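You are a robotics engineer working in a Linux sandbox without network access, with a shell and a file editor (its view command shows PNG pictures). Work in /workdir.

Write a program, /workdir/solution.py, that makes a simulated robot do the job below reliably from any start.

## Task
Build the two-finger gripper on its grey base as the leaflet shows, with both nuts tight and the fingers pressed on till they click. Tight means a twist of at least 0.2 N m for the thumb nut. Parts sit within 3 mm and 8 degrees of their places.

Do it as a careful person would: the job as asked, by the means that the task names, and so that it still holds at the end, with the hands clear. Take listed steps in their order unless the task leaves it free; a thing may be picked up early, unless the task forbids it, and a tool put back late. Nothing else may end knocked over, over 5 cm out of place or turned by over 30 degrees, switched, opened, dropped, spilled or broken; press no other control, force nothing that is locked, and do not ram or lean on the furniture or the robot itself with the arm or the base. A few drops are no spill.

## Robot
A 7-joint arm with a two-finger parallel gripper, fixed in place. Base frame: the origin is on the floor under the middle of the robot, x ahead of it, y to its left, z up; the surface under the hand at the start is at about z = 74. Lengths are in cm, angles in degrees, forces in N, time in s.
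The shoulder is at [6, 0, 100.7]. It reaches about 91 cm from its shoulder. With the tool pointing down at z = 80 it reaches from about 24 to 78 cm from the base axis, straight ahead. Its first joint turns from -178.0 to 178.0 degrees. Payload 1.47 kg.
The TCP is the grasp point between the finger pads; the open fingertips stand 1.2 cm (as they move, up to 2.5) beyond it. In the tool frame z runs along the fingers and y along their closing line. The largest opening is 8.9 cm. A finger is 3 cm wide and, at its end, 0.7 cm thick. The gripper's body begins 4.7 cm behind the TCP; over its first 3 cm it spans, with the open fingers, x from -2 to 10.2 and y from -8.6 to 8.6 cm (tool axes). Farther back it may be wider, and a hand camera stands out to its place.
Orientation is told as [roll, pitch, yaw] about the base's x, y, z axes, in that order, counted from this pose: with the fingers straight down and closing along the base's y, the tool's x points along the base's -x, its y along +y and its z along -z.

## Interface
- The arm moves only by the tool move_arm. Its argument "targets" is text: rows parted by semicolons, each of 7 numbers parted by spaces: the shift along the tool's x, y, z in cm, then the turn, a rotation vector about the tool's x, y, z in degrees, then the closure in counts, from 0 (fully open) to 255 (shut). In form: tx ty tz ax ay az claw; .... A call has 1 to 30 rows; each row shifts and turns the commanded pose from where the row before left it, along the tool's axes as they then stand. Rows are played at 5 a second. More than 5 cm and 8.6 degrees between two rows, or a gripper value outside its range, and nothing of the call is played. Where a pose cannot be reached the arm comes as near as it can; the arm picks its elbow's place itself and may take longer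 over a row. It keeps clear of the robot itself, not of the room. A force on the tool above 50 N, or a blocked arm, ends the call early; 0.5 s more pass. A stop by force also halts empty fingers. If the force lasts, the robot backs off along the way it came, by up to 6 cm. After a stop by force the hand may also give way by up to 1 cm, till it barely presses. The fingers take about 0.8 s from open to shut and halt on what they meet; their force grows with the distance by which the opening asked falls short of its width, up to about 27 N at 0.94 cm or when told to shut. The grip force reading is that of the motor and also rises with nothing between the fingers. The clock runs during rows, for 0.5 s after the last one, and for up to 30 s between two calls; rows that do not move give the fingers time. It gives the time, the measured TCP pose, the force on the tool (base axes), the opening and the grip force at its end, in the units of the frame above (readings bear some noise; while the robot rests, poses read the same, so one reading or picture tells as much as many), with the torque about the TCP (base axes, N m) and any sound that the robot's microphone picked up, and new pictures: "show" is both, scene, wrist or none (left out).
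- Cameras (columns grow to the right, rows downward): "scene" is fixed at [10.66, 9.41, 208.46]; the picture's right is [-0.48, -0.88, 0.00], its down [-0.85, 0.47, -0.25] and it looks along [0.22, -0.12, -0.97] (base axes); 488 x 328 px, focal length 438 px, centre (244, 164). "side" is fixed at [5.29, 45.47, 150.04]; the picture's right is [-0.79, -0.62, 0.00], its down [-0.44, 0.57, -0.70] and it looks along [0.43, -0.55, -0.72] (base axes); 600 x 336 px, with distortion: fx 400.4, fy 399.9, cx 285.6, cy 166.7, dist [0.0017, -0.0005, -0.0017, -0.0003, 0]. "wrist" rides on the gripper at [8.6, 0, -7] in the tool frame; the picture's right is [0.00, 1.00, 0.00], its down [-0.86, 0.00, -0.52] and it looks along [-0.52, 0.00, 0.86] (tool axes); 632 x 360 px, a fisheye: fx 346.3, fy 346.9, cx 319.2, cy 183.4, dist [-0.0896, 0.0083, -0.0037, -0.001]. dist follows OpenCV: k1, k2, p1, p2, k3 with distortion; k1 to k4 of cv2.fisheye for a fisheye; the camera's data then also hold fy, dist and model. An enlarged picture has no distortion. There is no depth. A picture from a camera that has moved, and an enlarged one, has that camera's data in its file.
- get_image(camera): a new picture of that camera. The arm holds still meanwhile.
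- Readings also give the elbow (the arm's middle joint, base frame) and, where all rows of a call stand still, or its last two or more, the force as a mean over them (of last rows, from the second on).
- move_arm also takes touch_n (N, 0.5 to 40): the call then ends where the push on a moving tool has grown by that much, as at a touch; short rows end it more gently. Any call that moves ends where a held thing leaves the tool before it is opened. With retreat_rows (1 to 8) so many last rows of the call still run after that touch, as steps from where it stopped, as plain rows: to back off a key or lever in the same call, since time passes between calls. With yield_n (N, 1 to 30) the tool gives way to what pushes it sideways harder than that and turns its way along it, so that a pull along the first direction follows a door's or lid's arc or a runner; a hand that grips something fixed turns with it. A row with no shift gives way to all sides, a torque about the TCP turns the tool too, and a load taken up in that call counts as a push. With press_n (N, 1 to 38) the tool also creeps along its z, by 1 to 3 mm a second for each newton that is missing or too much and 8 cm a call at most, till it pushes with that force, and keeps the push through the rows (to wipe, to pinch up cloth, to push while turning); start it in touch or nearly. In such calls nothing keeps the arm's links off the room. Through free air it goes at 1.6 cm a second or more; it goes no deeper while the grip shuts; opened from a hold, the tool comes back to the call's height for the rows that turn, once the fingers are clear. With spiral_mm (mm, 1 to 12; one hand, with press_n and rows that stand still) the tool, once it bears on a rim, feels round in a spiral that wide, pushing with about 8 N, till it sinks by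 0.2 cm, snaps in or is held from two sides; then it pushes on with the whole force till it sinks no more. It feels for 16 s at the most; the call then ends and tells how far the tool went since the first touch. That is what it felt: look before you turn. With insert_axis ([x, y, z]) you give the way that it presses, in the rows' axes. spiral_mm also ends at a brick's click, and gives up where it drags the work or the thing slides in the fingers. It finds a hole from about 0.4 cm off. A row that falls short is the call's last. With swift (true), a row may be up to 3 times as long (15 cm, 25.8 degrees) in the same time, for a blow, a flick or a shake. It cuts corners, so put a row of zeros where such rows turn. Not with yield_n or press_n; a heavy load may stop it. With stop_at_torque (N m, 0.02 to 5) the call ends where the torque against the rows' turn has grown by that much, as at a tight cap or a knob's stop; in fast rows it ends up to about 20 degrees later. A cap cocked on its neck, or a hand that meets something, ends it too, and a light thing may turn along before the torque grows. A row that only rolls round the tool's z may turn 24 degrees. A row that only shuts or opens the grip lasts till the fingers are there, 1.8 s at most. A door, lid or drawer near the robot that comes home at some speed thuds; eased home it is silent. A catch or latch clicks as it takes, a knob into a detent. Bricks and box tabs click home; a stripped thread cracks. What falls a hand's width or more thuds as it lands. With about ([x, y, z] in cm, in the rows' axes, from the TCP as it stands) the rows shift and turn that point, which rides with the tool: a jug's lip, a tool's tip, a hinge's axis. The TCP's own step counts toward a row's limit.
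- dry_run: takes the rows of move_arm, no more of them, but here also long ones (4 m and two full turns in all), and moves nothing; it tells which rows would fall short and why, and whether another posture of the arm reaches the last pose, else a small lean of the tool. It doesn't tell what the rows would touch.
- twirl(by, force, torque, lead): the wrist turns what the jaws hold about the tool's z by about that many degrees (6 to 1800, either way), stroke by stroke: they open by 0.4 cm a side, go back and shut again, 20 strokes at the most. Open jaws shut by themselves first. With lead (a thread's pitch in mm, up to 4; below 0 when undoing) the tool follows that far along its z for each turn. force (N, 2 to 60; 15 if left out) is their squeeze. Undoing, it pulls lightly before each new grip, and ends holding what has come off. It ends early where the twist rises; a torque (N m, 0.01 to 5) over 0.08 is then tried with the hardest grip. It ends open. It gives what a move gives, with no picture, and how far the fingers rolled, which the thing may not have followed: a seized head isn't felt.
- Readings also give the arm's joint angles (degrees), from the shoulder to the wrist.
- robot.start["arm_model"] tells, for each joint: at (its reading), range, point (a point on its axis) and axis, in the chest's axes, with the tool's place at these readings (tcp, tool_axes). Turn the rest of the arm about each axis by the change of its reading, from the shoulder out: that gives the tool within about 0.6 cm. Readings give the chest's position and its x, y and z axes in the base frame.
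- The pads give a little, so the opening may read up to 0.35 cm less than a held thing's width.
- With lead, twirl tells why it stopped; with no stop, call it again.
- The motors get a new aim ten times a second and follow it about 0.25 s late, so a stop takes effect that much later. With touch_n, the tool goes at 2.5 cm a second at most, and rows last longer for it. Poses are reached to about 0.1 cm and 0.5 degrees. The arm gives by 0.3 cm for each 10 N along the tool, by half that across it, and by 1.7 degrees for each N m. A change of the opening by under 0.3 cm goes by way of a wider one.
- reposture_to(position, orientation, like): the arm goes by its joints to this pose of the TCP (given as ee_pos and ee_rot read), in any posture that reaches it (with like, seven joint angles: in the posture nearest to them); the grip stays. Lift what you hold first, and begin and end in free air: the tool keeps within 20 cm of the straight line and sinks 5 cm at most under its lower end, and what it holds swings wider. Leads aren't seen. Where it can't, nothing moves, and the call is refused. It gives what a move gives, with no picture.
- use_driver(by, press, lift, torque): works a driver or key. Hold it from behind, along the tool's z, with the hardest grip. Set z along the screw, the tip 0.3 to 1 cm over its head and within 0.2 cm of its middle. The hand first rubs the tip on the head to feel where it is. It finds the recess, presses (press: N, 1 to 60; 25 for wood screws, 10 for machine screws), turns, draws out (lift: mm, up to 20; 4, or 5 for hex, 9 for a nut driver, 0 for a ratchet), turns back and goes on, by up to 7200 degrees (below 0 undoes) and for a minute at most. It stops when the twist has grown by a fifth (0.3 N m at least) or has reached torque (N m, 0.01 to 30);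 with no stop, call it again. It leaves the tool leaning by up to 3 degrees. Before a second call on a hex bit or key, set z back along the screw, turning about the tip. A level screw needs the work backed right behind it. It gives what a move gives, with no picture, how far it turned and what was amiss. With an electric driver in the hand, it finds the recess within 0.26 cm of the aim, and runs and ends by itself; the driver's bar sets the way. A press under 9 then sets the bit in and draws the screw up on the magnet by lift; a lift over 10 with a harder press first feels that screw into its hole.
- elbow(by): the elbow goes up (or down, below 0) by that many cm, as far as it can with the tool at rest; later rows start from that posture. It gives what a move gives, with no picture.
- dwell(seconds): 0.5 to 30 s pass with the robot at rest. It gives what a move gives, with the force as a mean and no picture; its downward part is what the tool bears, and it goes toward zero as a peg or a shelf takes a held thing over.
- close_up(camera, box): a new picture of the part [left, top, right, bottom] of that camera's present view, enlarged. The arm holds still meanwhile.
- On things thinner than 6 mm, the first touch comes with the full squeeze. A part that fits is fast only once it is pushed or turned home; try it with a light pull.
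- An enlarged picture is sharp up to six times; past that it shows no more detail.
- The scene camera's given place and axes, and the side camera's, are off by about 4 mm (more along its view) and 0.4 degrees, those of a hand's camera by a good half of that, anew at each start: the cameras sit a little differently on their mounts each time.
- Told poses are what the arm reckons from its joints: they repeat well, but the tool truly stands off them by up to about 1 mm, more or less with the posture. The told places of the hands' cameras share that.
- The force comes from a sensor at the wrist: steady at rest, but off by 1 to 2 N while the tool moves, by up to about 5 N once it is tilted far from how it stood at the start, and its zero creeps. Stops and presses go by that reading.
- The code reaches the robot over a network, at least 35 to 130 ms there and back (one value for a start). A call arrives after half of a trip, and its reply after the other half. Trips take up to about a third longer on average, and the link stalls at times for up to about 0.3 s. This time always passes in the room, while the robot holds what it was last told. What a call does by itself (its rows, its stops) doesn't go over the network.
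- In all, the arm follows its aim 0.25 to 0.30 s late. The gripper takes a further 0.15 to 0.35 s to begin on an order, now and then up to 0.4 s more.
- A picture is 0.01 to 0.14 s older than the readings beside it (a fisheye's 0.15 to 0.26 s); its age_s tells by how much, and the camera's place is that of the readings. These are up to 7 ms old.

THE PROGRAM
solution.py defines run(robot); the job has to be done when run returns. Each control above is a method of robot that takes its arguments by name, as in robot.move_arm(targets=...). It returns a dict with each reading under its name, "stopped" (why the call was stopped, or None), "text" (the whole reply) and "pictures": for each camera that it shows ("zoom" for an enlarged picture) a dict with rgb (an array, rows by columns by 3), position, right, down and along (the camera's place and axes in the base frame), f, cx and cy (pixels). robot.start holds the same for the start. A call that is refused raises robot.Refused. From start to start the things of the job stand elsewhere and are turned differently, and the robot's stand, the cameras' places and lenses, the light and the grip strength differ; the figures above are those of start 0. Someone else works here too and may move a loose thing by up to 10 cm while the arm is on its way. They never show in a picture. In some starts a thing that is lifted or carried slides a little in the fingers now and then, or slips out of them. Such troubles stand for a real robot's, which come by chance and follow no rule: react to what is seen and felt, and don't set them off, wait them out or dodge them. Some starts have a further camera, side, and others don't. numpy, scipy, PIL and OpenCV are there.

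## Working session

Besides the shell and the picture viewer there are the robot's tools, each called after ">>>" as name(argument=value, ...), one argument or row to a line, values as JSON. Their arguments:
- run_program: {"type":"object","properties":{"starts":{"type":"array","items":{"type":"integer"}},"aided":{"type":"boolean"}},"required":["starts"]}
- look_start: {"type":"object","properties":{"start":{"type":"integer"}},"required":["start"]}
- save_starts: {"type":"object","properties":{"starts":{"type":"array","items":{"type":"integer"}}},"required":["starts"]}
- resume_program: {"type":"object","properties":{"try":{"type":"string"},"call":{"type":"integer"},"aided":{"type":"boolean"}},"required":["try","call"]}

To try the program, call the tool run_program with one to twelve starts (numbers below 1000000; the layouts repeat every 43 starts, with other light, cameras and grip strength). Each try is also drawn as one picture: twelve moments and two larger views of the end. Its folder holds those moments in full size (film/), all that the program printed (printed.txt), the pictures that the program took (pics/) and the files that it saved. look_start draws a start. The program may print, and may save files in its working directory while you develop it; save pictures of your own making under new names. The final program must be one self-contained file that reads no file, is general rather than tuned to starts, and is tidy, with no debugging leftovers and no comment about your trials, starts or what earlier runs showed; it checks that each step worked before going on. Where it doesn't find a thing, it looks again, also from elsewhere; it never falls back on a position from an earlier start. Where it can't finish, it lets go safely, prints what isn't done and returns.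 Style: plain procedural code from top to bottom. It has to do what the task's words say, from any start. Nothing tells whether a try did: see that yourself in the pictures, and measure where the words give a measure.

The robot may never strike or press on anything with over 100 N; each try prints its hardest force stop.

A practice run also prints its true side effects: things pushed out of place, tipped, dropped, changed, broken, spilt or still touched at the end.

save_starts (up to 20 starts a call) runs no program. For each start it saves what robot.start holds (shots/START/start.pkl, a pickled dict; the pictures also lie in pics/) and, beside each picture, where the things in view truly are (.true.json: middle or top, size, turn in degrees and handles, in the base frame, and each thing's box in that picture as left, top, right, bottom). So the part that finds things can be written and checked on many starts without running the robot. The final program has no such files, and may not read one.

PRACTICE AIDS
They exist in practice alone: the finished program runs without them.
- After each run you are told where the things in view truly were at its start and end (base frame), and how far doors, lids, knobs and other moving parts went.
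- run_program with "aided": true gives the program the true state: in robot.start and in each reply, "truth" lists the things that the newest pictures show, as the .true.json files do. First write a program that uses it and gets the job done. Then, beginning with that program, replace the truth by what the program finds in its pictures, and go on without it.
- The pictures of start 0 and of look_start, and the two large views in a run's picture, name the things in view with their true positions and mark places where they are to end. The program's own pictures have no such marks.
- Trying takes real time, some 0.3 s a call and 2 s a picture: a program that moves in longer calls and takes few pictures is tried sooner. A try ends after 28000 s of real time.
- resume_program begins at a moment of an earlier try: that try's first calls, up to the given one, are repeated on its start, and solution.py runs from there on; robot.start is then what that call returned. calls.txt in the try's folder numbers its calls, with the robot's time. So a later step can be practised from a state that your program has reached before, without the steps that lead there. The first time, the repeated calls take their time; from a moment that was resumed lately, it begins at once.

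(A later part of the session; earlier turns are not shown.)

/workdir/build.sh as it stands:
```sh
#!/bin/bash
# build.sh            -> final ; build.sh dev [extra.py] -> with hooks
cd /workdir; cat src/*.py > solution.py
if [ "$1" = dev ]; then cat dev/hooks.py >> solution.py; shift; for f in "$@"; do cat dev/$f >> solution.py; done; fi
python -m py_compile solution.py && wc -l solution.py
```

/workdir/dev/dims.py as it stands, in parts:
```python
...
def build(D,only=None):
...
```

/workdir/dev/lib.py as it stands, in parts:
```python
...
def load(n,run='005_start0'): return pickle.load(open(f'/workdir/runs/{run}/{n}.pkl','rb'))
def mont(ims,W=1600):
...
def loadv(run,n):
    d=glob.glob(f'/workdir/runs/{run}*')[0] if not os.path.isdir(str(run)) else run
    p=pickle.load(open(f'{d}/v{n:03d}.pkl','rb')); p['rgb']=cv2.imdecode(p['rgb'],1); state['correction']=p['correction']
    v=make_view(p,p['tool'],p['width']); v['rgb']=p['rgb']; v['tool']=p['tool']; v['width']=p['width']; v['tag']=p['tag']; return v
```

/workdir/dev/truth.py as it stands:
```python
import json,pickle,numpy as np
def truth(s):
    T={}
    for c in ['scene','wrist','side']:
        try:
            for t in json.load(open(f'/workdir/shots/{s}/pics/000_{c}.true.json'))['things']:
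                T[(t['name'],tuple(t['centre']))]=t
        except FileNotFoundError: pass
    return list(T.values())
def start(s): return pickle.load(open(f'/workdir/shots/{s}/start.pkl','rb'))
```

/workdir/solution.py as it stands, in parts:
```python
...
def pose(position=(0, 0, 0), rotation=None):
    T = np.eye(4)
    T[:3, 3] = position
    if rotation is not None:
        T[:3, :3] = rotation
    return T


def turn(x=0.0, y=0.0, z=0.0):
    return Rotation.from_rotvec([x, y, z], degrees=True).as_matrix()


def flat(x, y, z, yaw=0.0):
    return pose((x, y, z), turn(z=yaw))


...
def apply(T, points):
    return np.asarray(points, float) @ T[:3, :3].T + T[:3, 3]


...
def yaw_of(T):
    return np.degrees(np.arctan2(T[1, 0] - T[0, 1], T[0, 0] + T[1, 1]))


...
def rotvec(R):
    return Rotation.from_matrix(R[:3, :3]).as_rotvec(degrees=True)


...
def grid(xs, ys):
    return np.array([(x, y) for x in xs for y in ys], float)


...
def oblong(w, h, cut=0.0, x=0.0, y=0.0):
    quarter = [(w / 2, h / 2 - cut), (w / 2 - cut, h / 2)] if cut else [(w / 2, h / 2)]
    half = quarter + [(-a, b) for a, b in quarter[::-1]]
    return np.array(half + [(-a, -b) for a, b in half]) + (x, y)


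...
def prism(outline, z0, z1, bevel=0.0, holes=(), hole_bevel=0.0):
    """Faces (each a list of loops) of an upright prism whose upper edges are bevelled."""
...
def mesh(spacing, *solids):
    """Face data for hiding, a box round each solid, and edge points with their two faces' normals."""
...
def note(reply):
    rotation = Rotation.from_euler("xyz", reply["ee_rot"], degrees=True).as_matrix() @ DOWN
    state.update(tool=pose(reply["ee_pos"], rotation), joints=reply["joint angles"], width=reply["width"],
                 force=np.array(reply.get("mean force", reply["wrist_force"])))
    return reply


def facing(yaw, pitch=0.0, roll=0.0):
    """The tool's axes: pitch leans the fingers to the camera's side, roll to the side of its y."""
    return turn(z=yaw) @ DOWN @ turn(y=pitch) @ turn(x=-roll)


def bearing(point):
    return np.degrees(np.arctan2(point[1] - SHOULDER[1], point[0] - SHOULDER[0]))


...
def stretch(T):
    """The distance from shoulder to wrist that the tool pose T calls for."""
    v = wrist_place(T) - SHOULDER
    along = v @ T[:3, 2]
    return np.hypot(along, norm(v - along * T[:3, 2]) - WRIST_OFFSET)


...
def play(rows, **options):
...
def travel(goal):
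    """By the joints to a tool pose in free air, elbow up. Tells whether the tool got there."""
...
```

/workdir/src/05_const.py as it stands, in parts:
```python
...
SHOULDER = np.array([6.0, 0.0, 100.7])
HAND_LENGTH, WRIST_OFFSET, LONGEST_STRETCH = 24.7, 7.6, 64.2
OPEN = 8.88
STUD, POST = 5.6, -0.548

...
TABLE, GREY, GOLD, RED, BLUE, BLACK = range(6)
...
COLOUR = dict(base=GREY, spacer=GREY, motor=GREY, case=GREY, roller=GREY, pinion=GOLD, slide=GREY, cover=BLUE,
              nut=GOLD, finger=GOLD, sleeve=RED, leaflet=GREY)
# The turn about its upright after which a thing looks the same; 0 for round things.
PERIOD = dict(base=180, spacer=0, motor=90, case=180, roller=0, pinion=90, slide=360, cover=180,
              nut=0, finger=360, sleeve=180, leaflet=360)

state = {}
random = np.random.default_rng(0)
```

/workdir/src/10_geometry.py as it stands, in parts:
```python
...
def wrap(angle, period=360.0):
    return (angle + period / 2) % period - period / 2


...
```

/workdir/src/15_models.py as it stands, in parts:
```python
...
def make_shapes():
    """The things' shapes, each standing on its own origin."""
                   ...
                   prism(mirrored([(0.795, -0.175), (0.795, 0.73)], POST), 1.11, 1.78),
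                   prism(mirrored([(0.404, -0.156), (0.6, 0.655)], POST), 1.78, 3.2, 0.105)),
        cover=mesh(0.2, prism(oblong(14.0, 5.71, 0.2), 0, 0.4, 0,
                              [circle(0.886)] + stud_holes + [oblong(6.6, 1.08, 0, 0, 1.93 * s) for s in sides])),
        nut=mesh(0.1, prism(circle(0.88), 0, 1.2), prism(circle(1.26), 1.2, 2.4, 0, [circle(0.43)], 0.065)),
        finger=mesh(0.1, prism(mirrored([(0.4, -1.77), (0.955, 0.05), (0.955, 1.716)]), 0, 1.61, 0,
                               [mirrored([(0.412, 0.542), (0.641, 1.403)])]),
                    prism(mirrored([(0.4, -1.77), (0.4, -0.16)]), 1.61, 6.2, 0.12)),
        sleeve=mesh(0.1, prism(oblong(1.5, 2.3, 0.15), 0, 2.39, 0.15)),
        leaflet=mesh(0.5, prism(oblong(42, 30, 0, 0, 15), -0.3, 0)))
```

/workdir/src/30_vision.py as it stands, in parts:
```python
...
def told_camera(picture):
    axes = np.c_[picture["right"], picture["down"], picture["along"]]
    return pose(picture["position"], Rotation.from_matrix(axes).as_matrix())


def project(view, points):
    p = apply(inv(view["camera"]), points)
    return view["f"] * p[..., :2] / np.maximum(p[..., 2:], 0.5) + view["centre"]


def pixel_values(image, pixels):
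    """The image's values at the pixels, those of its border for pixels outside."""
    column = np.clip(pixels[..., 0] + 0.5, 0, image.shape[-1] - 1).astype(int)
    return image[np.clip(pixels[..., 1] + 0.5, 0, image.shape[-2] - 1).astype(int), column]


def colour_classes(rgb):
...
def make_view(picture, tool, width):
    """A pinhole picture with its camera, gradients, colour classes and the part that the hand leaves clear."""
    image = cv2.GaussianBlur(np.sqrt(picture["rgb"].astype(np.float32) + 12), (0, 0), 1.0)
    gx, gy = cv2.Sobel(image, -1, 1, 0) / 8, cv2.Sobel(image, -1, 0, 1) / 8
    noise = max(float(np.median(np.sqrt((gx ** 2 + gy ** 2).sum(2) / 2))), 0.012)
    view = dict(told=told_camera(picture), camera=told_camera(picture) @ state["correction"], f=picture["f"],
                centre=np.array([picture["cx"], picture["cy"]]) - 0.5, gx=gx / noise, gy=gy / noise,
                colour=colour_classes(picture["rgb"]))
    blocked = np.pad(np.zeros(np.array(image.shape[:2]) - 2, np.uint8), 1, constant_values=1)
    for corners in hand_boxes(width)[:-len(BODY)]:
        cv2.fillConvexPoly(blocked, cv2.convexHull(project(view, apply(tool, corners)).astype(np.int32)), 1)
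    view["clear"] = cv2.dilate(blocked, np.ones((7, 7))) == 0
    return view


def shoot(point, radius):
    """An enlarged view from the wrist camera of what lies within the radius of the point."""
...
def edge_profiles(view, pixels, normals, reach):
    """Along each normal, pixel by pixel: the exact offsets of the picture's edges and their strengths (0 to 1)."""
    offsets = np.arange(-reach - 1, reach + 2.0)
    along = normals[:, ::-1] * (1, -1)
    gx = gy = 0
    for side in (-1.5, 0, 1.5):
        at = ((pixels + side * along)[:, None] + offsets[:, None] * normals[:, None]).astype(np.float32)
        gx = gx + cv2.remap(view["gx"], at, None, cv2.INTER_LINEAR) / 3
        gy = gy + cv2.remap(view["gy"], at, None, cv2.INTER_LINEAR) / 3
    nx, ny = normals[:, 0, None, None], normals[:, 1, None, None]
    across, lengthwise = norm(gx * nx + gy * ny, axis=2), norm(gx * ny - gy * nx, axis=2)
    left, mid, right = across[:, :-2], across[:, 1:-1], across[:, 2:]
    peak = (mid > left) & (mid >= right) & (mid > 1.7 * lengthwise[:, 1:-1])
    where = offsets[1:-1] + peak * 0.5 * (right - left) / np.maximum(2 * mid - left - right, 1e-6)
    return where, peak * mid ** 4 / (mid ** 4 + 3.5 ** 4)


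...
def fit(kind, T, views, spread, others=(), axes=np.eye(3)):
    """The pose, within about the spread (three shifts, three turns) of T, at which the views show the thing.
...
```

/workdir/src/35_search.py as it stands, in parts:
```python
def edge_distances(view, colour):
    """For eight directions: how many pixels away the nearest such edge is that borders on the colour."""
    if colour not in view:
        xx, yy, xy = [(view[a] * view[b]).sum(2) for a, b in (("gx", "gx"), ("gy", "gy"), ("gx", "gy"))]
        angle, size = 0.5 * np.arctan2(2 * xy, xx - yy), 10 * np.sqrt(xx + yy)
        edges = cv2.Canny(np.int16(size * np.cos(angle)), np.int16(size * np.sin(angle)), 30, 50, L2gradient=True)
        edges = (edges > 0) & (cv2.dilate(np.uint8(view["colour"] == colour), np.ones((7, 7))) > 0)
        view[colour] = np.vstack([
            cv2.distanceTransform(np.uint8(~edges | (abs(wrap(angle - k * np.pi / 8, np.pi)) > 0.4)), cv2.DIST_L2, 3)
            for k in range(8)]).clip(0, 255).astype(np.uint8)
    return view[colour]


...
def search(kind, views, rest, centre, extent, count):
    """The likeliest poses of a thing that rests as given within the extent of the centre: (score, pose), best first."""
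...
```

View /tmp/a.png

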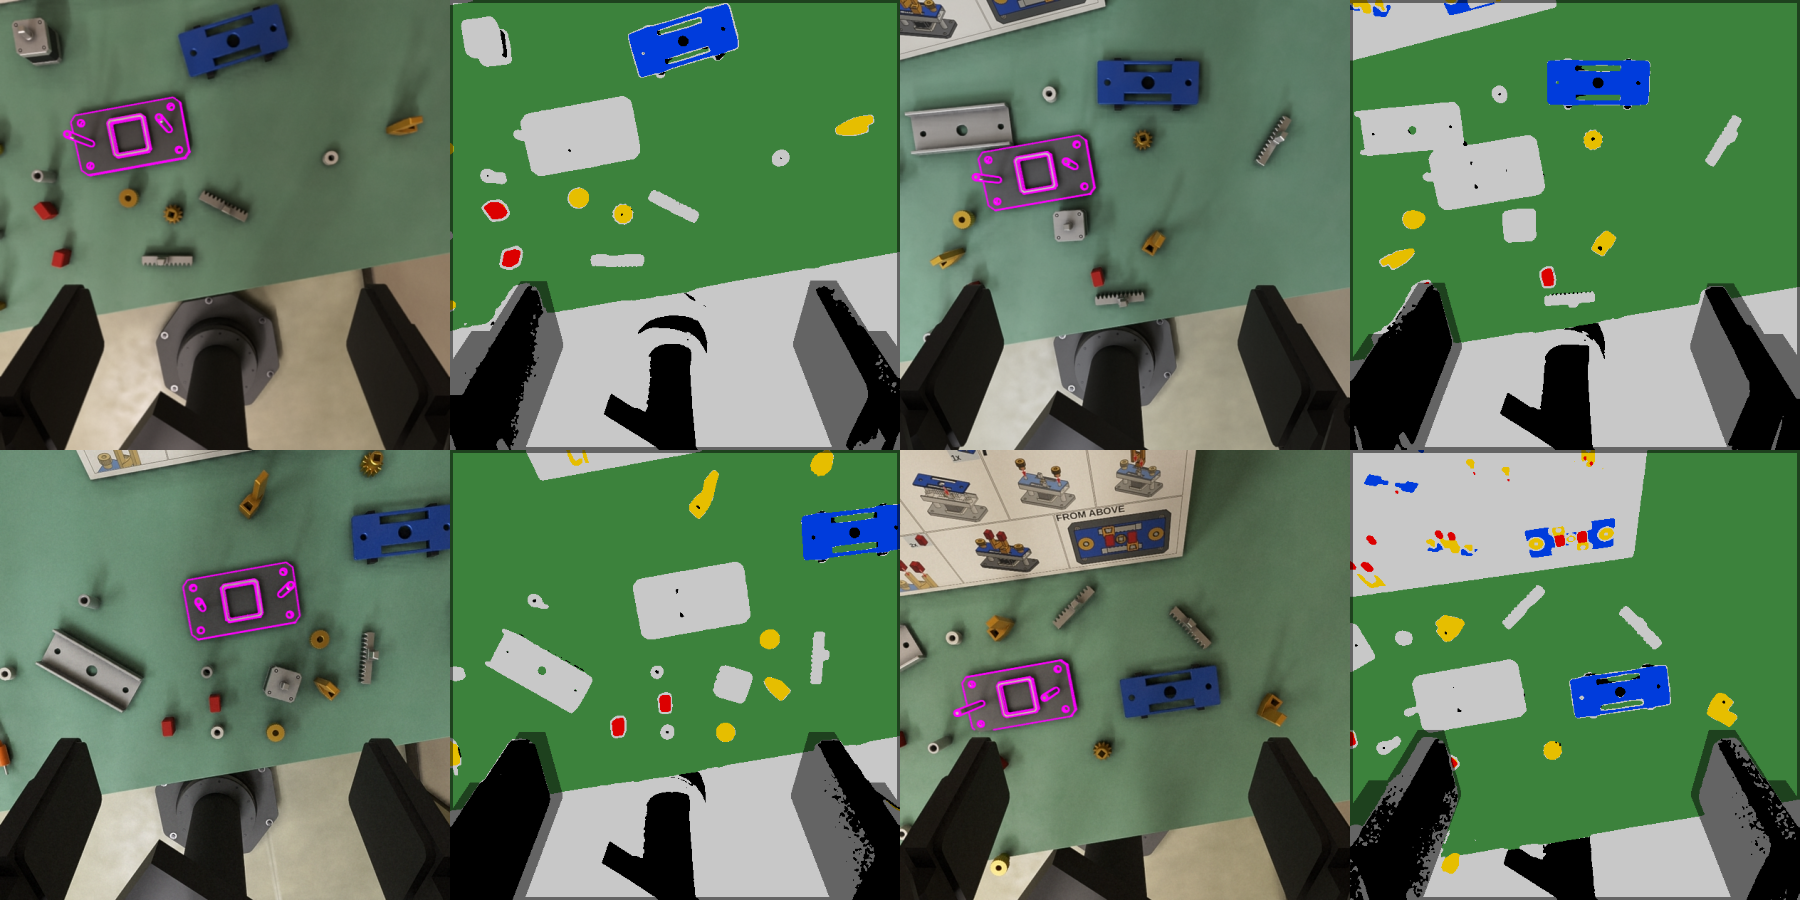

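```bash
cd /workdir
python - <<'E'
import re
p='/workdir/src/15_models.py'; s=open(p).read()
s=s.replace("""        sleeve=mesh(0.1, prism(oblong(1.5, 2.3, 0.15), 0, 2.39, 0.15)),
        leaflet=mesh(0.5, prism(oblong(42, 30, 0, 0, 15), -0.3, 0)))

""","""        sleeve=mesh(0.1, prism(oblong(1.5, 2.3, 0.15), 0, 2.39, 0.15)))


SHAPES = make_shapes()

""")
open(p,'w').write(s)
p='/workdir/src/05_const.py'; s=open(p).read()
s=s.replace(", leaflet=GREY","").replace(", leaflet=360","")
s=s.replace("STUD, POST = 5.6, -0.548","TABLE_HEIGHT, STAND_HEIGHT, CELL = 74.0, 1.2, 0.25\nSTUD, POST = 5.6, -0.548")
s=s.replace("state = {}","""COUNT = dict(spacer=2, motor=1, case=1, roller=2, pinion=1, slide=2, cover=1, nut=2, finger=2, sleeve=2)

state = {}""")
open(p,'w').write(s)
p='/workdir/src/30_vision.py'; s=open(p).read()
s=s.replace("""centre=np.array([picture["cx"], picture["cy"]]) - 0.5, gx=gx / noise, gy=gy / noise,
                colour=colour_classes(picture["rgb"]))""","""centre=np.array([picture["cx"], picture["cy"]]) - 0.5, colour=colour_classes(picture["rgb"]),
                gx=np.int16(16 * gx / noise), gy=np.int16(16 * gy / noise))""")
s=s.replace("cv2.INTER_LINEAR) / 3","cv2.INTER_LINEAR) / 48")
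open(p,'w').write(s)
p='/workdir/src/35_search.py'; s=open(p).read()
s=s.replace("""        xx, yy, xy = [(view[a] * view[b]).sum(2) for a, b in (("gx", "gx"), ("gy", "gy"), ("gx", "gy"))]
        angle, size = 0.5 * np.arctan2(2 * xy, xx - yy), 10 * np.sqrt(xx + yy)
        edges = cv2.Canny(np.int16(size * np.cos(angle)), np.int16(size * np.sin(angle)), 30, 50, L2gradient=True)
""","""        gx, gy = np.float32(view["gx"]), np.float32(view["gy"])
        xx, yy, xy = (gx * gx).sum(2), (gy * gy).sum(2), (gx * gy).sum(2)
        angle, size = 0.5 * np.arctan2(2 * xy, xx - yy), np.sqrt(xx + yy)
        edges = cv2.Canny(np.int16(size * np.cos(angle)), np.int16(size * np.sin(angle)), 50, 80, L2gradient=True)
""")
open(p,'w').write(s)
E
cat > src/40_finding.py <<'E'
# ---------------------------------------------------------------- finding the things

def looking_at(point, distance, rotation):
    """The tool pose with these axes at which the wrist camera looks at the point from that far."""
    return pose(point - rotation @ apply(state["mount"], (0, 0, distance)), rotation)


def look_down(point, distance, radius=40.0, aside=0.0):
    """A view of a point on the table from high up, or None where the arm doesn't get there."""
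    pitch = np.clip(0.8 * (norm((point - SHOULDER)[:2]) - 30), 0, 45)
    goal = looking_at(point, distance, facing(bearing(point) + 180 + aside, pitch))
    if stretch(goal) > LONGEST_STRETCH or not travel(goal):
        return None
    play([[0] * 6])
    return shoot(point, radius)


def find_base():
    for reach, angle in grid((52, 65, 38), (20, 50, -15, 85, -50)):
        point = apply(flat(*SHOULDER[:2], TABLE_HEIGHT, angle), (reach, 0, 0))
        view = look_down(point, 46)
        found = search("base", [view], flat(0, 0, TABLE_HEIGHT), point, 36, 4) if view else []
        if found and found[0][0] > 0.55:
            T = found[0][1]
            return T if T[:2, 1] @ T[:2, 3] > 0 else T @ flat(0, 0, 0, 180)
    raise Trouble("the grey base is nowhere to be seen")


def calibrate():
    """Views the base from several sides, for its exact place and the camera's exact seat on the hand."""
    base, marks, sightings = state["base"], SHAPES["base"]["points"][::20], []
    middle = apply(base, (0, 0, 2.5))
    for aside, pitch, distance in ((0, 30, 24), (-55, 0, 23), (-120, 5, 23), (-90, 25, 24),
                                   (0, 0, 22), (90, 25, 24), (120, 5, 23), (55, 0, 23)):
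        goal = looking_at(middle, distance, facing(bearing(middle) + 180 + aside, pitch))
        if stretch(goal) < LONGEST_STRETCH and travel(goal):
            play([[0] * 6])
            view = shoot(middle, 11)
            T, share = fit("base", base, [view], [0.3, 0.3, 0.3, 0.4, 0.4, 1])
            if share > 0.5:
                sightings.append((view, project(view, apply(T, marks))))
    if len(sightings) < 3:
        raise Trouble("the base doesn't show well enough to measure it")

    def poses(p):
        return pose(p[:3], turn(*p[3:6])), base @ flat(*p[6:])

    def errors(p):
        correction, T = poses(p)
        misses = [project(dict(view, camera=view["told"] @ correction), apply(T, marks)) - pixels
                  for view, pixels in sightings]
        return np.r_[np.ravel(misses) / np.sqrt(len(marks)), p[:6] / 0.4]

    state["correction"], state["base"] = poses(least_squares(errors, np.zeros(10), x_scale=0.1).x)


def table_level():
    return state["base"][2, 3]


def middle_of(kind, T):
    return apply(T, SHAPES[kind]["middle"])


def covers(kind, T, points, margin):
    """Which of the points lie over or under the thing."""
    corners = np.float32(apply(T, SHAPES[kind]["starts"])[:, :2])
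    centre, size, angle = cv2.minAreaRect(corners)
    return (abs((points[..., :2] - centre) @ turn(z=angle)[:2, :2]) < np.array(size) / 2 + margin).all(-1)


def upright_rests(kind):
    return [flat(0, 0, table_level() + z) for z in ((0, STAND_HEIGHT) if kind == "cover" else (0,))]


def identify(views, wanted, centre, extent):
    """Adds to the loose things those of the wanted kinds that the views show, the surest first."""
    found = [(score, kind, T) for kind in set(wanted) for rest in upright_rests(kind)
             for score, T in search(kind, views, rest, centre, extent, 3 + 3 * wanted.count(kind))]
    wanted = list(wanted)
    for score, kind, T in sorted(found, key=lambda item: -item[0]):
        taken = [("base", state["base"])] + state["loose"]
        if score > 0.4 and kind in wanted and not any(covers(*thing, middle_of(kind, T), 0.3) for thing in taken):
            wanted.remove(kind)
            state["loose"].append((kind, T))


def ground_cells():
    """The ground map's cells: rows run away from the robot, columns along the studs."""
    u, v = np.meshgrid(np.arange(-60, 60, CELL), np.arange(-40, 40, CELL))
    return apply(state["base"], np.stack([u, v, 0 * u], 2))


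def map_ground(views):
    """Heights of all that isn't a part: small things count as low, large ones as rising like the leaflet."""
    cells = ground_cells()
    bare = np.zeros(cells.shape[:2], bool)
    for view in views:
        bare |= pixel_values((view["colour"] == TABLE) & view["clear"], project(view, cells))
    bare[:np.argmax(bare.mean(1) > 0.1) + 8] = True
    large = cv2.morphologyEx(np.uint8(~bare), cv2.MORPH_OPEN, np.ones((int(12 / CELL),) * 2))
    for kind, T in [("base", state["base"])] + state["loose"]:
        bare |= covers(kind, T, cells, 0.6 if kind != "cover" else 0) & (large == 0)
    rows = np.arange(len(bare))[:, None]
    depth = CELL * (rows - np.maximum.accumulate(np.where(large, 0, rows), 0))
    state["ground"] = np.float32(np.where(bare, 0, 1.2 + 1.75 * depth))


def survey(wanted):
    """Looks over the whole work area."""
    spots = [(-30, -13), (-30, 5), (-10, 5), (-10, -13), (10, -13), (10, 5), (30, 5), (30, -13)]
    views = [look_down(apply(state["base"], (u, v, 0)), 36) for u, v in spots]
    views = [view for view in views if view]
    identify(views, wanted, state["base"][:3, 3], 55)
    map_ground(views)


E
cat >> src/05_const.py <<'E'
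class Trouble(Exception):
    """A step has failed."""


E
cat > dev/x3.py <<'E'
def run(robot):
    note(robot.start); w=robot.start['pictures']['wrist']
    state.update(robot=robot,claw=0,aim=state['tool'],lens=w,mount=inv(state['tool'])@told_camera(w),correction=np.eye(4),loose=[])
    t0=time.time()
    state['base']=find_base(); state['tag']='calib'
    calibrate(); print('corr',state['correction'][:3,3].round(3),rotvec(state['correction']).round(2),'base',state['base'][:3,3].round(2),round(yaw_of(state['base']),2),time.time()-t0); state['tag']='survey'
    survey([k for k in COUNT for i in range(COUNT[k])]); print(len(state['loose']),time.time()-t0,time.process_time())
    pickle.dump({k:state[k] for k in ('base','correction','loose','ground','mount')},open('state.pkl','wb'))
E
./build.sh dev x3.py; (sleep 100; free -m; ps aux --sort=-rss | head -12) > /tmp/mem.txt 2>&1 &
```

```text
695 solution.py
```

>>> run_program(
  starts=[2,3,6,9,10,12],
  aided=true,
)

```text
start 2: the program ran to its end; ended at 57 s after 54 calls; force stops 0; side effects: none; picture: runs/009_start2/film.png
truly, at the start (base frame, cm): gear motor middle [53.4, 63.9, 76.8], turned 131.0 degrees; gear case middle [31.8, 67.4, 74.9], turned -149.0 degrees; brass pinion middle [44.5, 36.4, 75.1], turned 17.0 degrees; slotted cover middle [68.7, 42.6, 75.4], turned -39.0 degrees; spacer tube middle [38.8, 53.9, 75.8], turned 58.0 degrees; guide roller middle [64.0, 22.4, 74.6], turned 6.0 degrees; toothed slide middle [49.7, 31.0, 75.6], turned 98.0 degrees; finger sleeve middle [34.6, 51.6, 75.2], turned -20.0 degrees; spacer tube middle [27.1, 56.0, 75.8], turned -42.0 degrees; guide roller middle [13.6, 58.1, 74.6], turned 127.0 degrees; toothed slide middle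 [38.3, 33.2, 75.6], turned -56.0 degrees; finger sleeve middle [30.0, 46.1, 75.2], turned -70.0 degrees; thumb nut middle [43.0, 42.6, 75.2], turned 7.0 degrees; gripper finger middle [73.0, 16.7, 77.1], turned -135.0 degrees; thumb nut middle [37.8, 62.4, 75.2], turned 75.0 degrees; gripper finger middle [17.6, 51.0, 77.1], turned 32.0 degrees
truly, at the end (base frame, cm): gear motor middle [53.4, 63.9, 76.8], turned 131.0 degrees; gear case middle [31.8, 67.4, 74.9], turned -149.0 degrees; brass pinion middle [44.5, 36.4, 75.1], turned 17.0 degrees; slotted cover middle [68.7, 42.6, 75.4], turned -39.0 degrees; spacer tube middle [38.8, 53.9, 75.8], turned 58.0 degrees; guide roller middle [64.0, 22.4, 74.6], turned 6.0 degrees; toothed slide middle [49.7, 31.0, 75.6], turned 98.0 degrees; finger sleeve middle [34.6, 51.6, 75.2], turned -20.0 degrees; spacer tube middle [27.1, 56.0, 75.8], turned -42.0 degrees; guide roller middle [13.6, 58.1, 74.6], turned 127.0 degrees; toothed slide middle [38.3, 33.2, 75.6], turned -56.0 degrees; finger sleeve middle [30.0, 46.1, 75.2], turned -70.0 degrees; thumb nut middle [43.0, 42.6, 75.2], turned 7.0 degrees; gripper finger middle [73.0, 16.7, 77.1], turned -135.0 degrees; thumb nut middle [37.8, 62.4, 75.2], turned 75.0 degrees; gripper finger middle [17.6, 51.0, 77.1], turned 32.0 degrees
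corr [0.037 0.135 0.054] [ 0.02  0.04 -0.01] base [50.17 47.41 73.92] -44.88 51.159239530563354
16 98.74810600280762 19.363326974

start 3: the program ran to its end; ended at 61 s after 57 calls; force stops 0; side effects: none; picture: runs/009_start3/film.png
truly, at the start (base frame, cm): gear motor middle [41.5, 10.4, 76.8], turned -71.0 degrees; gear case middle [54.1, 16.9, 74.9], turned 177.0 degrees; brass pinion middle [44.3, -33.6, 75.1], turned -140.0 degrees; slotted cover middle [57.1, -33.9, 75.4], turned -88.0 degrees; spacer tube middle [33.1, 23.4, 75.8], turned -177.0 degrees; guide roller middle [41.6, 3.5, 74.6], turned 100.0 degrees; toothed slide middle [43.6, -46.4, 75.6], turned -146.0 degrees; finger sleeve middle [39.4, -16.1, 75.2], turned -68.0 degrees; spacer tube middle [32.1, -20.5, 75.8], turned 20.0 degrees; guide roller middle [56.6, -3.5, 74.6], turned 97.0 degrees; toothed slide middle [36.7, -24.2, 75.6], turned 67.0 degrees; finger sleeve middle [41.9, -0.3, 75.2], turned -58.0 degrees; thumb nut middle [29.3, 15.9, 75.2], turned 54.0 degrees; gripper finger middle [59.3, -9.5, 77.1], turned -94.0 degrees; thumb nut middle [36.9, 17.5, 75.2], turned -67.0 degrees; gripper finger middle [34.4, -14.0, 77.1], turned 49.0 degrees
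truly, at the end (base frame, cm): gear motor middle [41.5, 10.4, 76.8], turned -71.0 degrees; gear case middle [54.1, 16.9, 74.9], turned 177.0 degrees; brass pinion middle [44.3, -33.6, 75.1], turned -140.0 degrees; slotted cover middle [57.1, -33.9, 75.4], turned -88.0 degrees; spacer tube middle [33.1, 23.4, 75.8], turned -177.0 degrees; guide roller middle [41.6, 3.5, 74.6], turned 100.0 degrees; toothed slide middle [43.6, -46.4, 75.6], turned -146.0 degrees; finger sleeve middle [39.4, -16.1, 75.2], turned -68.0 degrees; spacer tube middle [32.1, -20.5, 75.8], turned 20.0 degrees; guide roller middle [56.6, -3.5, 74.6], turned 97.0 degrees; toothed slide middle [36.7, -24.2, 75.6], turned 67.0 degrees; finger sleeve middle [41.9, -0.3, 75.2], turned -58.0 degrees; thumb nut middle [29.3, 15.9, 75.2], turned 54.0 degrees; gripper finger middle [59.3, -9.5, 77.1], turned -94.0 degrees; thumb nut middle [36.9, 17.5, 75.2], turned -67.0 degrees; gripper finger middle [34.4, -14.0, 77.1], turned 49.0 degrees
corr [-0.026 -0.178 -0.117] [0.12 0.05 0.02] base [ 49.09 -11.93  73.93] -89.9 57.74670648574829
16 107.05861568450928 20.920133514

start 6: the program ran to its end; ended at 53 s after 51 calls; force stops 0; side effects: none; picture: runs/009_start6/film.png
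truly, at the start (base frame, cm): gear motor middle [43.5, 35.5, 76.8], turned 39.0 degrees; gear case middle [45.5, 56.1, 74.9], turned -49.0 degrees; brass pinion middle [59.3, 34.1, 75.1], turned 142.0 degrees; slotted cover middle [65.9, 38.0, 75.4], turned -55.0 degrees; spacer tube middle [18.5, 42.8, 75.8], turned -53.0 degrees; guide roller middle [56.8, 48.5, 74.6], turned 23.0 degrees; toothed slide middle [70.0, 18.9, 75.6], turned -175.0 degrees; finger sleeve middle [39.3, 28.0, 75.2], turned -42.0 degrees; spacer tube middle [39.7, 65.9, 75.8], turned 140.0 degrees; guide roller middle [32.9, 72.5, 74.6], turned -55.0 degrees; toothed slide middle [38.4, 23.4, 75.6], turned 130.0 degrees; finger sleeve middle [26.9, 41.9, 75.2], turned -40.0 degrees; thumb nut middle [33.9, 60.9, 75.2], turned 158.0 degrees; gripper finger middle [29.2, 47.4, 77.1], turned 66.0 degrees; thumb nut middle [35.2, 48.5, 75.2], turned 84.0 degrees; gripper finger middle [48.2, 24.3, 77.1], turned 95.0 degrees
truly, at the end (base frame, cm): gear motor middle [43.5, 35.5, 76.8], turned 39.0 degrees; gear case middle [45.5, 56.1, 74.9], turned -49.0 degrees; brass pinion middle [59.3, 34.1, 75.1], turned 142.0 degrees; slotted cover middle [65.9, 38.0, 75.4], turned -55.0 degrees; spacer tube middle [18.5, 42.8, 75.8], turned -53.0 degrees; guide roller middle [56.8, 48.5, 74.6], turned 23.0 degrees; toothed slide middle [70.0, 18.9, 75.6], turned -175.0 degrees; finger sleeve middle [39.3, 28.0, 75.2], turned -42.0 degrees; spacer tube middle [39.7, 65.9, 75.8], turned 140.0 degrees; guide roller middle [32.9, 72.5, 74.6], turned -55.0 degrees; toothed slide middle [38.4, 23.4, 75.6], turned 130.0 degrees; finger sleeve middle [26.9, 41.9, 75.2], turned -40.0 degrees; thumb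 nut middle [33.9, 60.9, 75.2], turned 158.0 degrees; gripper finger middle [29.2, 47.4, 77.1], turned 66.0 degrees; thumb nut middle [35.2, 48.5, 75.2], turned 84.0 degrees; gripper finger middle [48.2, 24.3, 77.1], turned 95.0 degrees
corr [ 0.207  0.038 -0.342] [0.11 0.12 0.01] base [46.72 43.81 73.87] -45.17 49.71262550354004
16 119.7516520023346 20.216920525

start 9: the program ran to its end; ended at 52 s after 51 calls; force stops 0; side effects: none; picture: runs/009_start9/film.png
truly, at the start (base frame, cm): gear motor middle [43.2, 49.5, 76.8], turned -22.0 degrees; gear case middle [59.5, 53.0, 74.9], turned -68.0 degrees; brass pinion middle [56.9, 28.1, 75.1], turned -170.0 degrees; slotted cover middle [77.4, 24.0, 75.4], turned -54.0 degrees; spacer tube middle [30.1, 54.9, 75.8], turned -97.0 degrees; guide roller middle [45.4, 39.2, 74.6], turned -161.0 degrees; toothed slide middle [55.2, 21.4, 75.6], turned -36.0 degrees; finger sleeve middle [40.6, 31.4, 75.2], turned -69.0 degrees; spacer tube middle [28.4, 45.5, 75.8], turned 30.0 degrees; guide roller middle [36.6, 63.4, 74.6], turned -131.0 degrees; toothed slide middle [61.7, 21.0, 75.6], turned -35.0 degrees; finger sleeve middle [38.3, 43.1, 75.2], turned -34.0 degrees; thumb nut middle [48.3, 25.4, 75.2], turned 55.0 degrees; gripper finger middle [75.7, 38.4, 77.1], turned 99.0 degrees; thumb nut middle [32.8, 41.3, 75.2], turned -46.0 degrees; gripper finger middle [67.6, 32.5, 77.1], turned -20.0 degrees
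truly, at the end (base frame, cm): gear motor middle [43.2, 49.5, 76.8], turned -22.0 degrees; gear case middle [59.5, 53.0, 74.9], turned -68.0 degrees; brass pinion middle [56.9, 28.1, 75.1], turned -170.0 degrees; slotted cover middle [77.4, 24.0, 75.4], turned -54.0 degrees; spacer tube middle [30.1, 54.9, 75.8], turned -97.0 degrees; guide roller middle [45.4, 39.2, 74.6], turned -161.0 degrees; toothed slide middle [55.2, 21.4, 75.6], turned -36.0 degrees; finger sleeve middle [40.6, 31.4, 75.2], turned -69.0 degrees; spacer tube middle [28.4, 45.5, 75.8], turned 30.0 degrees; guide roller middle [36.6, 63.4, 74.6], turned -131.0 degrees; toothed slide middle [61.7, 21.0, 75.6], turned -35.0 degrees; finger sleeve middle [38.3, 43.1, 75.2], turned -34.0 degrees; thumb nut middle [48.3, 25.4, 75.2], turned 55.0 degrees; gripper finger middle [75.7, 38.4, 77.1], turned 99.0 degrees; thumb nut middle [32.8, 41.3, 75.2], turned -46.0 degrees; gripper finger middle [67.6, 32.5, 77.1], turned -20.0 degrees
corr [-0.093 -0.118 -0.204] [ 0.07 -0.    0.02] base [57.3  40.17 73.95] -45.01 47.09910297393799
16 117.97780275344849 21.216729066

start 10: the program ran to its end; ended at 51 s after 51 calls; force stops 0; side effects: none; picture: runs/009_start10/film.png
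truly, at the start (base frame, cm): gear motor middle [51.1, 22.0, 76.8], turned -161.0 degrees; gear case middle [36.7, 45.4, 74.9], turned -85.0 degrees; brass pinion middle [82.1, 29.4, 75.1], turned 118.0 degrees; slotted cover middle [77.3, 20.4, 75.4], turned -48.0 degrees; spacer tube middle [45.0, 50.3, 75.8], turned 40.0 degrees; guide roller middle [29.3, 55.2, 74.6], turned 131.0 degrees; toothed slide middle [61.1, 13.9, 75.6], turned -146.0 degrees; finger sleeve middle [43.3, 28.0, 75.2], turned -50.0 degrees; spacer tube middle [46.5, 31.5, 75.8], turned 170.0 degrees; guide roller middle [39.8, 25.2, 74.6], turned -31.0 degrees; toothed slide middle [72.8, 5.7, 75.6], turned 48.0 degrees; finger sleeve middle [36.5, 31.6, 75.2], turned -50.0 degrees; thumb nut middle [59.1, 21.3, 75.2], turned -144.0 degrees; gripper finger middle [68.9, 39.6, 77.1], turned 83.0 degrees; thumb nut middle [44.9, 18.5, 75.2], turned 27.0 degrees; gripper finger middle [54.3, 16.2, 77.1], turned 174.0 degrees
truly, at the end (base frame, cm): gear motor middle [51.1, 22.0, 76.8], turned -161.0 degrees; gear case middle [36.7, 45.4, 74.9], turned -85.0 degrees; brass pinion middle [82.1, 29.4, 75.1], turned 118.0 degrees; slotted cover middle [77.3, 20.4, 75.4], turned -48.0 degrees; spacer tube middle [45.0, 50.3, 75.8], turned 40.0 degrees; guide roller middle [29.3, 55.2, 74.6], turned 131.0 degrees; toothed slide middle [61.1, 13.9, 75.6], turned -146.0 degrees; finger sleeve middle [43.3, 28.0, 75.2], turned -50.0 degrees; spacer tube middle [46.5, 31.5, 75.8], turned 170.0 degrees; guide roller middle [39.8, 25.2, 74.6], turned -31.0 degrees; toothed slide middle [72.8, 5.7, 75.6], turned 48.0 degrees; finger sleeve middle [36.5, 31.6, 75.2], turned -50.0 degrees; thumb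 nut middle [59.1, 21.3, 75.2], turned -144.0 degrees; gripper finger middle [68.9, 39.6, 77.1], turned 83.0 degrees; thumb nut middle [44.9, 18.5, 75.2], turned 27.0 degrees; gripper finger middle [54.3, 16.2, 77.1], turned 174.0 degrees
corr [-0.001  0.037  0.34 ] [-0.11  0.01 -0.02] base [57.3  33.32 73.93] -45.07 46.97950839996338
16 113.02211880683899 19.794933314

start 12: the program ran to its end; ended at 51 s after 51 calls; force stops 0; side effects: none; picture: runs/009_start12/film.png
truly, at the start (base frame, cm): gear motor middle [15.3, 67.5, 76.8], turned 1.0 degrees; gear case middle [27.8, 60.6, 74.9], turned -27.0 degrees; brass pinion middle [36.3, 25.6, 75.1], turned -4.0 degrees; slotted cover middle [49.3, 22.6, 75.4], turned -47.0 degrees; spacer tube middle [23.8, 45.8, 75.8], turned -174.0 degrees; guide roller middle [7.9, 43.5, 74.6], turned -45.0 degrees; toothed slide middle [58.4, 25.6, 75.6], turned -100.0 degrees; finger sleeve middle [25.6, 37.3, 75.2], turned -11.0 degrees; spacer tube middle [-5.3, 50.6, 75.8], turned -48.0 degrees; guide roller middle [37.8, 52.8, 74.6], turned -73.0 degrees; toothed slide middle [51.3, 41.0, 75.6], turned 170.0 degrees; finger sleeve middle [19.9, 51.8, 75.2], turned -43.0 degrees; thumb nut middle [11.6, 53.3, 75.2], turned 25.0 degrees; gripper finger middle [42.9, 47.7, 77.1], turned 74.0 degrees; thumb nut middle [12.8, 28.4, 75.2], turned -148.0 degrees; gripper finger middle [55.8, 9.4, 77.1], turned -90.0 degrees
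truly, at the end (base frame, cm): gear motor middle [15.3, 67.5, 76.8], turned 1.0 degrees; gear case middle [27.8, 60.6, 74.9], turned -27.0 degrees; brass pinion middle [36.3, 25.6, 75.1], turned -4.0 degrees; slotted cover middle [49.3, 22.6, 75.4], turned -47.0 degrees; spacer tube middle [23.8, 45.8, 75.8], turned -174.0 degrees; guide roller middle [7.9, 43.5, 74.6], turned -45.0 degrees; toothed slide middle [58.4, 25.6, 75.6], turned -100.0 degrees; finger sleeve middle [25.6, 37.3, 75.2], turned -11.0 degrees; spacer tube middle [-5.3, 50.6, 75.8], turned -48.0 degrees; guide roller middle [37.8, 52.8, 74.6], turned -73.0 degrees; toothed slide middle [51.3, 41.0, 75.6], turned 170.0 degrees; finger sleeve middle [19.9, 51.8, 75.2], turned -43.0 degrees; thumb nut middle [11.6, 53.3, 75.2], turned 25.0 degrees; gripper finger middle [42.9, 47.7, 77.1], turned 74.0 degrees; thumb nut middle [12.8, 28.4, 75.2], turned -148.0 degrees; gripper finger middle [55.8, 9.4, 77.1], turned -90.0 degrees
corr [-0.227  0.022 -0.125] [0.13 0.03 0.01] base [35.93 40.36 73.89] -44.98 48.5656635761261
16 117.25528168678284 20.055564593
```

```bash
cat /tmp/mem.txt | cut -c1-160
```

```text
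               total        used        free      shared  buff/cache   available
Mem:            3984        1019        2809          13         377        2964
Swap:              0           0           0
USER       PID %CPU %MEM    VSZ   RSS TTY      STAT START   TIME COMMAND
root         1  0.2  0.4  73184 19396 ?        S<Ll 17:54   0:09 /process_api --firecracker-init --addr 0.0.0.0:2024 --max-ws-buffer-size 32768 --block-local-co
```

```bash
cd /workdir/dev; cat >> lib.py <<'E'
NAMES={'gear motor':'motor','gear case':'case','brass pinion':'pinion','slotted cover':'cover','spacer tube':'spacer','guide roller':'roller','toothed slide':'slide','finger sleeve':'sleeve','thumb nut':'nut','gripper finger':'finger'}
def rundir(r): return glob.glob(f'/workdir/runs/{r}')[0]
def tagged(run,tag):
    out=[]
    for f in sorted(glob.glob(f'{rundir(run)}/v*.pkl')):
        if pickle.load(open(f,'rb'))['tag']==tag: out.append(loadv(rundir(run),int(f[-7:-4])))
    return out
E
cat > t2.py <<'E'
exec(open('/workdir/dev/lib.py').read())
from truth import truth
ims=[]
for s in map(int,sys.argv[1:]):
    run=f'009_start{s}'; st=pickle.load(open(rundir(run)+'/state.pkl','rb')); state.update(st)
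    views=tagged(run,'survey'); tr=[(NAMES[t['name']],np.array(t['centre']),t['yaw']) for t in truth(s)]
    print('start',s,len(views))
    for kind in COUNT:
        t0=time.time(); out=[]
        for rest in upright_rests(kind):
          for sc,T in search(kind,views,rest,state['base'][:3,3],55,3+3*COUNT[kind]):
            m=middle_of(kind,T); k,c,y=min(tr,key=lambda t:norm(t[1][:2]-m[:2]))
            ok=k==kind and norm(c-m)<.4 and (not PERIOD[kind] or abs(wrap(y-yaw_of(T),PERIOD[kind]))<4)
            if sc>.25: out.append(f"{sc:.2f}"+(f"*({norm((c-m)[:2]):.2f},{(m-c)[2]:.2f})" if ok else f"[{k if norm(c-m)<3 else '-'}]"))
        print('  ',kind,round(time.time()-t0,1),' '.join(out))
    g=np.clip(state['ground']*12+(state['ground']>0)*60,0,255).astype(np.uint8)[::-1]; ims.append(cv2.cvtColor(g,cv2.COLOR_GRAY2BGR))
cv2.imwrite(f'/tmp/g{sys.argv[1]}.png',mont(ims,1460))
E
python t2.py 2 3 6 > /tmp/o1 & python t2.py 9 10 12 > /tmp/o2; wait; cat /tmp/o1 /tmp/o2; python -c "
import cv2,numpy as np
cv2.imwrite('/tmp/a.png',np.vstack([cv2.imread('/tmp/g2.png'),cv2.imread('/tmp/g9.png')]))"
```

```text
start 2 8
   spacer 1.8 0.72*(0.05,0.04) 0.69*(0.08,-0.02) 0.36[motor] 0.34[roller] 0.31[slide] 0.31[motor] 0.31[-] 0.30[-] 0.25[slide]
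   motor 4.4 0.67*(0.05,0.03) 0.67*(0.05,0.02) 0.67*(0.05,0.02) 0.27[-]
   case 3.5 0.74*(0.11,-0.03) 0.39[-] 0.36[-] 0.35[-] 0.33[-] 0.33[-]
   roller 1.6 0.70*(0.05,0.10) 0.69*(0.07,0.04) 0.36[slide] 0.36[-] 0.36[-] 0.34[spacer] 0.31[-] 0.30[slide] 0.27[slide]
   pinion 2.8 0.56*(0.03,-0.00) 0.53[pinion] 0.53[pinion]
   slide 5.4 0.63*(0.06,-0.06) 0.61*(0.02,-0.03) 0.41[-] 0.39[-] 0.38[-] 0.34[-] 0.30[-] 0.27[-] 0.27[slide]
   cover 5.0 0.50[cover] 0.86*(0.04,-0.06) 0.36[cover] 0.27[-]
   nut 1.4 0.75*(0.01,-0.04) 0.71*(0.07,-0.01) 0.31[pinion] 0.31[-] 0.26[finger]
   finger 2.0 0.66*(0.06,0.07) 0.65*(0.06,0.07) 0.63*(0.08,0.13) 0.63*(0.08,0.13) 0.28[finger] 0.26[finger]
   sleeve 3.0 0.65*(0.02,0.07) 0.65*(0.02,0.07) 0.61*(0.02,-0.03) 0.61*(0.02,-0.03) 0.26[-]
start 3 8
   spacer 1.8 0.78*(0.09,0.02) 0.71*(0.06,0.02) 0.39[-] 0.32[slide] 0.32[motor] 0.32[slide] 0.25[slide]
   motor 4.0 0.67*(0.06,0.02) 0.67*(0.06,0.02) 0.67*(0.06,0.02) 0.28[-]
   case 3.1 0.68*(0.14,-0.08) 0.38[-] 0.37[-] 0.32[-] 0.32[case] 0.28[-]
   roller 1.6 0.72*(0.12,-0.01) 0.70*(0.16,0.01) 0.32[slide] 0.32[-] 0.31[slide] 0.29[-] 0.28[slide] 0.27[slide] 0.25[-]
   pinion 3.2 0.54*(0.15,0.04) 0.50[pinion] 0.50[pinion]
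   slide 5.7 0.64*(0.15,0.04) 0.54*(0.06,0.02) 0.41[-] 0.41[slide] 0.35[-] 0.31[-] 0.30[-] 0.25[slide] 0.25[-]
   cover 4.7 0.48[cover] 0.84*(0.13,-0.02) 0.38[-] 0.28[cover] 0.27[-]
   nut 1.4 0.78*(0.10,-0.03) 0.70*(0.10,-0.03) 0.31[pinion] 0.28[finger]
   finger 2.0 0.68*(0.10,0.06) 0.68*(0.10,0.06) 0.66*(0.14,-0.00) 0.66*(0.14,-0.00) 0.38[-] 0.38[-] 0.31[-]
   sleeve 2.6 0.64*(0.09,-0.01) 0.64*(0.09,-0.01) 0.61*(0.09,0.01) 0.61*(0.09,0.01) 0.39[-] 0.35[-] 0.27[-] 0.25[sleeve]
start 6 8
   spacer 1.3 0.79*(0.02,-0.08) 0.71*(0.08,-0.05) 0.41[slide] 0.39[slide] 0.34[motor] 0.28[-] 0.28[-] 0.26[-]
   motor 4.2 0.69*(0.03,-0.03) 0.69*(0.03,-0.03) 0.69*(0.02,-0.02) 0.32[-] 0.28[-]
   case 2.7 0.78*(0.07,-0.09) 0.35[-] 0.32[-] 0.31[-] 0.29[-] 0.27[-]
   roller 1.2 0.74*(0.10,-0.04) 0.73*(0.08,-0.01) 0.44[slide] 0.37[slide] 0.35[slide] 0.34[-] 0.32[-] 0.31[-] 0.30[slide]
   pinion 3.2 0.58*(0.02,-0.01) 0.55[pinion] 0.54[pinion]
   slide 4.3 0.73*(0.08,-0.00) 0.62*(0.05,0.02) 0.41[-] 0.41[-] 0.39[-] 0.36[-] 0.35[-] 0.34[-] 0.29[slide]
   cover 3.7 0.51[cover] 0.88*(0.05,-0.06) 0.35[-] 0.30[-]
   nut 2.0 0.80*(0.06,-0.05) 0.79*(0.07,-0.09) 0.38[pinion] 0.28[finger] 0.27[finger] 0.26[finger] 0.25[finger]
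   finger 3.0 0.72*(0.03,0.01) 0.72*(0.04,0.01) 0.68*(0.06,-0.03)
   sleeve 2.0 0.68*(0.07,0.01) 0.67*(0.05,-0.02) 0.33[-] 0.29[-] 0.28[sleeve] 0.28[-]
start 9 8
   spacer 2.4 0.79*(0.10,-0.00) 0.75*(0.16,0.05) 0.33[-] 0.30[motor] 0.29[-] 0.28[-] 0.27[slide] 0.25[roller]
   motor 5.5 0.73*(0.10,0.09) 0.73*(0.10,0.09) 0.72*(0.11,0.09) 0.28[-]
   case 3.8 0.80*(0.18,0.04) 0.42[case] 0.39[-] 0.33[-] 0.31[-] 0.26[-]
   roller 0.9 0.77*(0.11,0.07) 0.76*(0.17,0.03) 0.37[spacer] 0.33[-] 0.31[slide] 0.30[-] 0.30[slide] 0.29[slide] 0.29[-]
   pinion 3.6 0.62*(0.10,0.10) 0.58[pinion] 0.58[pinion]
   slide 6.3 0.63*(0.18,0.05) 0.62*(0.16,0.04) 0.42[-] 0.40[-] 0.40[-] 0.35[slide] 0.32[-] 0.31[-] 0.31[-]
   cover 5.5 0.43[cover] 0.85*(0.14,0.08) 0.32[-] 0.29[-]
   nut 1.0 0.85*(0.11,-0.02) 0.84*(0.15,-0.01) 0.34[finger] 0.32[pinion] 0.29[finger] 0.27[finger] 0.26[finger]
   finger 2.2 0.79*(0.15,0.07) 0.78*(0.15,0.07) 0.73*(0.17,0.15) 0.72*(0.17,0.05) 0.31[finger] 0.31[finger] 0.30[finger] 0.29[finger]
   sleeve 1.4 0.68*(0.07,0.09) 0.67*(0.16,0.02) 0.66*(0.15,0.01) 0.36[sleeve] 0.34[-] 0.34[-] 0.31[-] 0.28[sleeve] 0.25[-]
start 10 8
   spacer 2.7 0.82*(0.18,-0.04) 0.75*(0.18,0.02) 0.41[motor] 0.35[roller] 0.35[roller] 0.34[-] 0.30[-] 0.27[slide] 0.26[slide]
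   motor 3.4 0.75*(0.10,-0.02) 0.75*(0.10,-0.02) 0.75*(0.10,-0.02)
   case 3.3 0.78*(0.13,-0.08) 0.36[-] 0.36[case] 0.34[-] 0.34[-] 0.29[-]
   roller 0.8 0.79*(0.18,0.07) 0.77*(0.17,-0.12) 0.36[-] 0.35[-] 0.34[slide] 0.32[slide] 0.30[slide] 0.29[-]
   pinion 2.6 0.54*(0.10,0.06) 0.51[pinion] 0.51[pinion]
   slide 4.9 0.72*(0.16,0.01) 0.65*(0.10,-0.01) 0.42[-] 0.41[-] 0.35[-] 0.33[-] 0.31[-] 0.29[-] 0.26[slide]
   cover 5.0 0.46[cover] 0.85*(0.15,0.03) 0.34[-] 0.31[-]
   nut 1.1 0.86*(0.14,-0.11) 0.83*(0.16,0.01) 0.39[pinion] 0.30[finger] 0.30[finger] 0.26[finger]
   finger 2.0 0.76*(0.14,0.09) 0.76*(0.14,0.09) 0.73*(0.18,0.06) 0.73*(0.18,0.06) 0.31[finger] 0.28[finger]
   sleeve 2.7 0.71*(0.14,-0.04) 0.71*(0.14,-0.04) 0.64*(0.14,-0.05) 0.64*(0.14,-0.05) 0.38[-] 0.36[-] 0.35[-]
start 12 8
   spacer 1.8 0.79*(0.13,-0.12) 0.77*(0.18,-0.06) 0.35[-] 0.35[-] 0.33[motor] 0.29[-] 0.28[slide] 0.27[slide]
   motor 3.7 0.75*(0.12,0.03) 0.75*(0.12,0.03) 0.75*(0.12,0.03) 0.39[-] 0.26[-]
   case 2.5 0.83*(0.12,-0.01) 0.41[-] 0.38[-] 0.38[-] 0.37[-] 0.31[-]
   roller 1.5 0.77*(0.18,0.01) 0.75*(0.16,-0.00) 0.66[spacer] 0.38[slide] 0.37[-] 0.36[slide] 0.35[-] 0.30[slide] 0.27[slide]
   pinion 2.6 0.57*(0.15,-0.06) 0.54[pinion] 0.54[pinion] 0.29[nut] 0.28[nut] 0.27[nut]
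   slide 5.1 0.60*(0.10,0.00) 0.51[slide] 0.42[-] 0.39[slide] 0.34[-] 0.34[-] 0.34[-] 0.32[-]
   cover 5.4 0.37[cover] 0.80*(0.13,-0.05) 0.31[-] 0.29[-] 0.28[cover]
   nut 1.1 0.82*(0.13,-0.01) 0.82*(0.14,0.03) 0.45[finger] 0.33[pinion] 0.28[finger] 0.28[finger]
   finger 2.0 0.69*(0.13,-0.00) 0.65*(0.14,0.10) 0.65*(0.14,0.09) 0.26[finger] 0.25[-] 0.25[-]
   sleeve 2.2 0.67*(0.09,0.05) 0.67*(0.09,0.04) 0.67*(0.11,-0.01) 0.66*(0.11,-0.01) 0.30[-] 0.29[-] 0.26[-]
```

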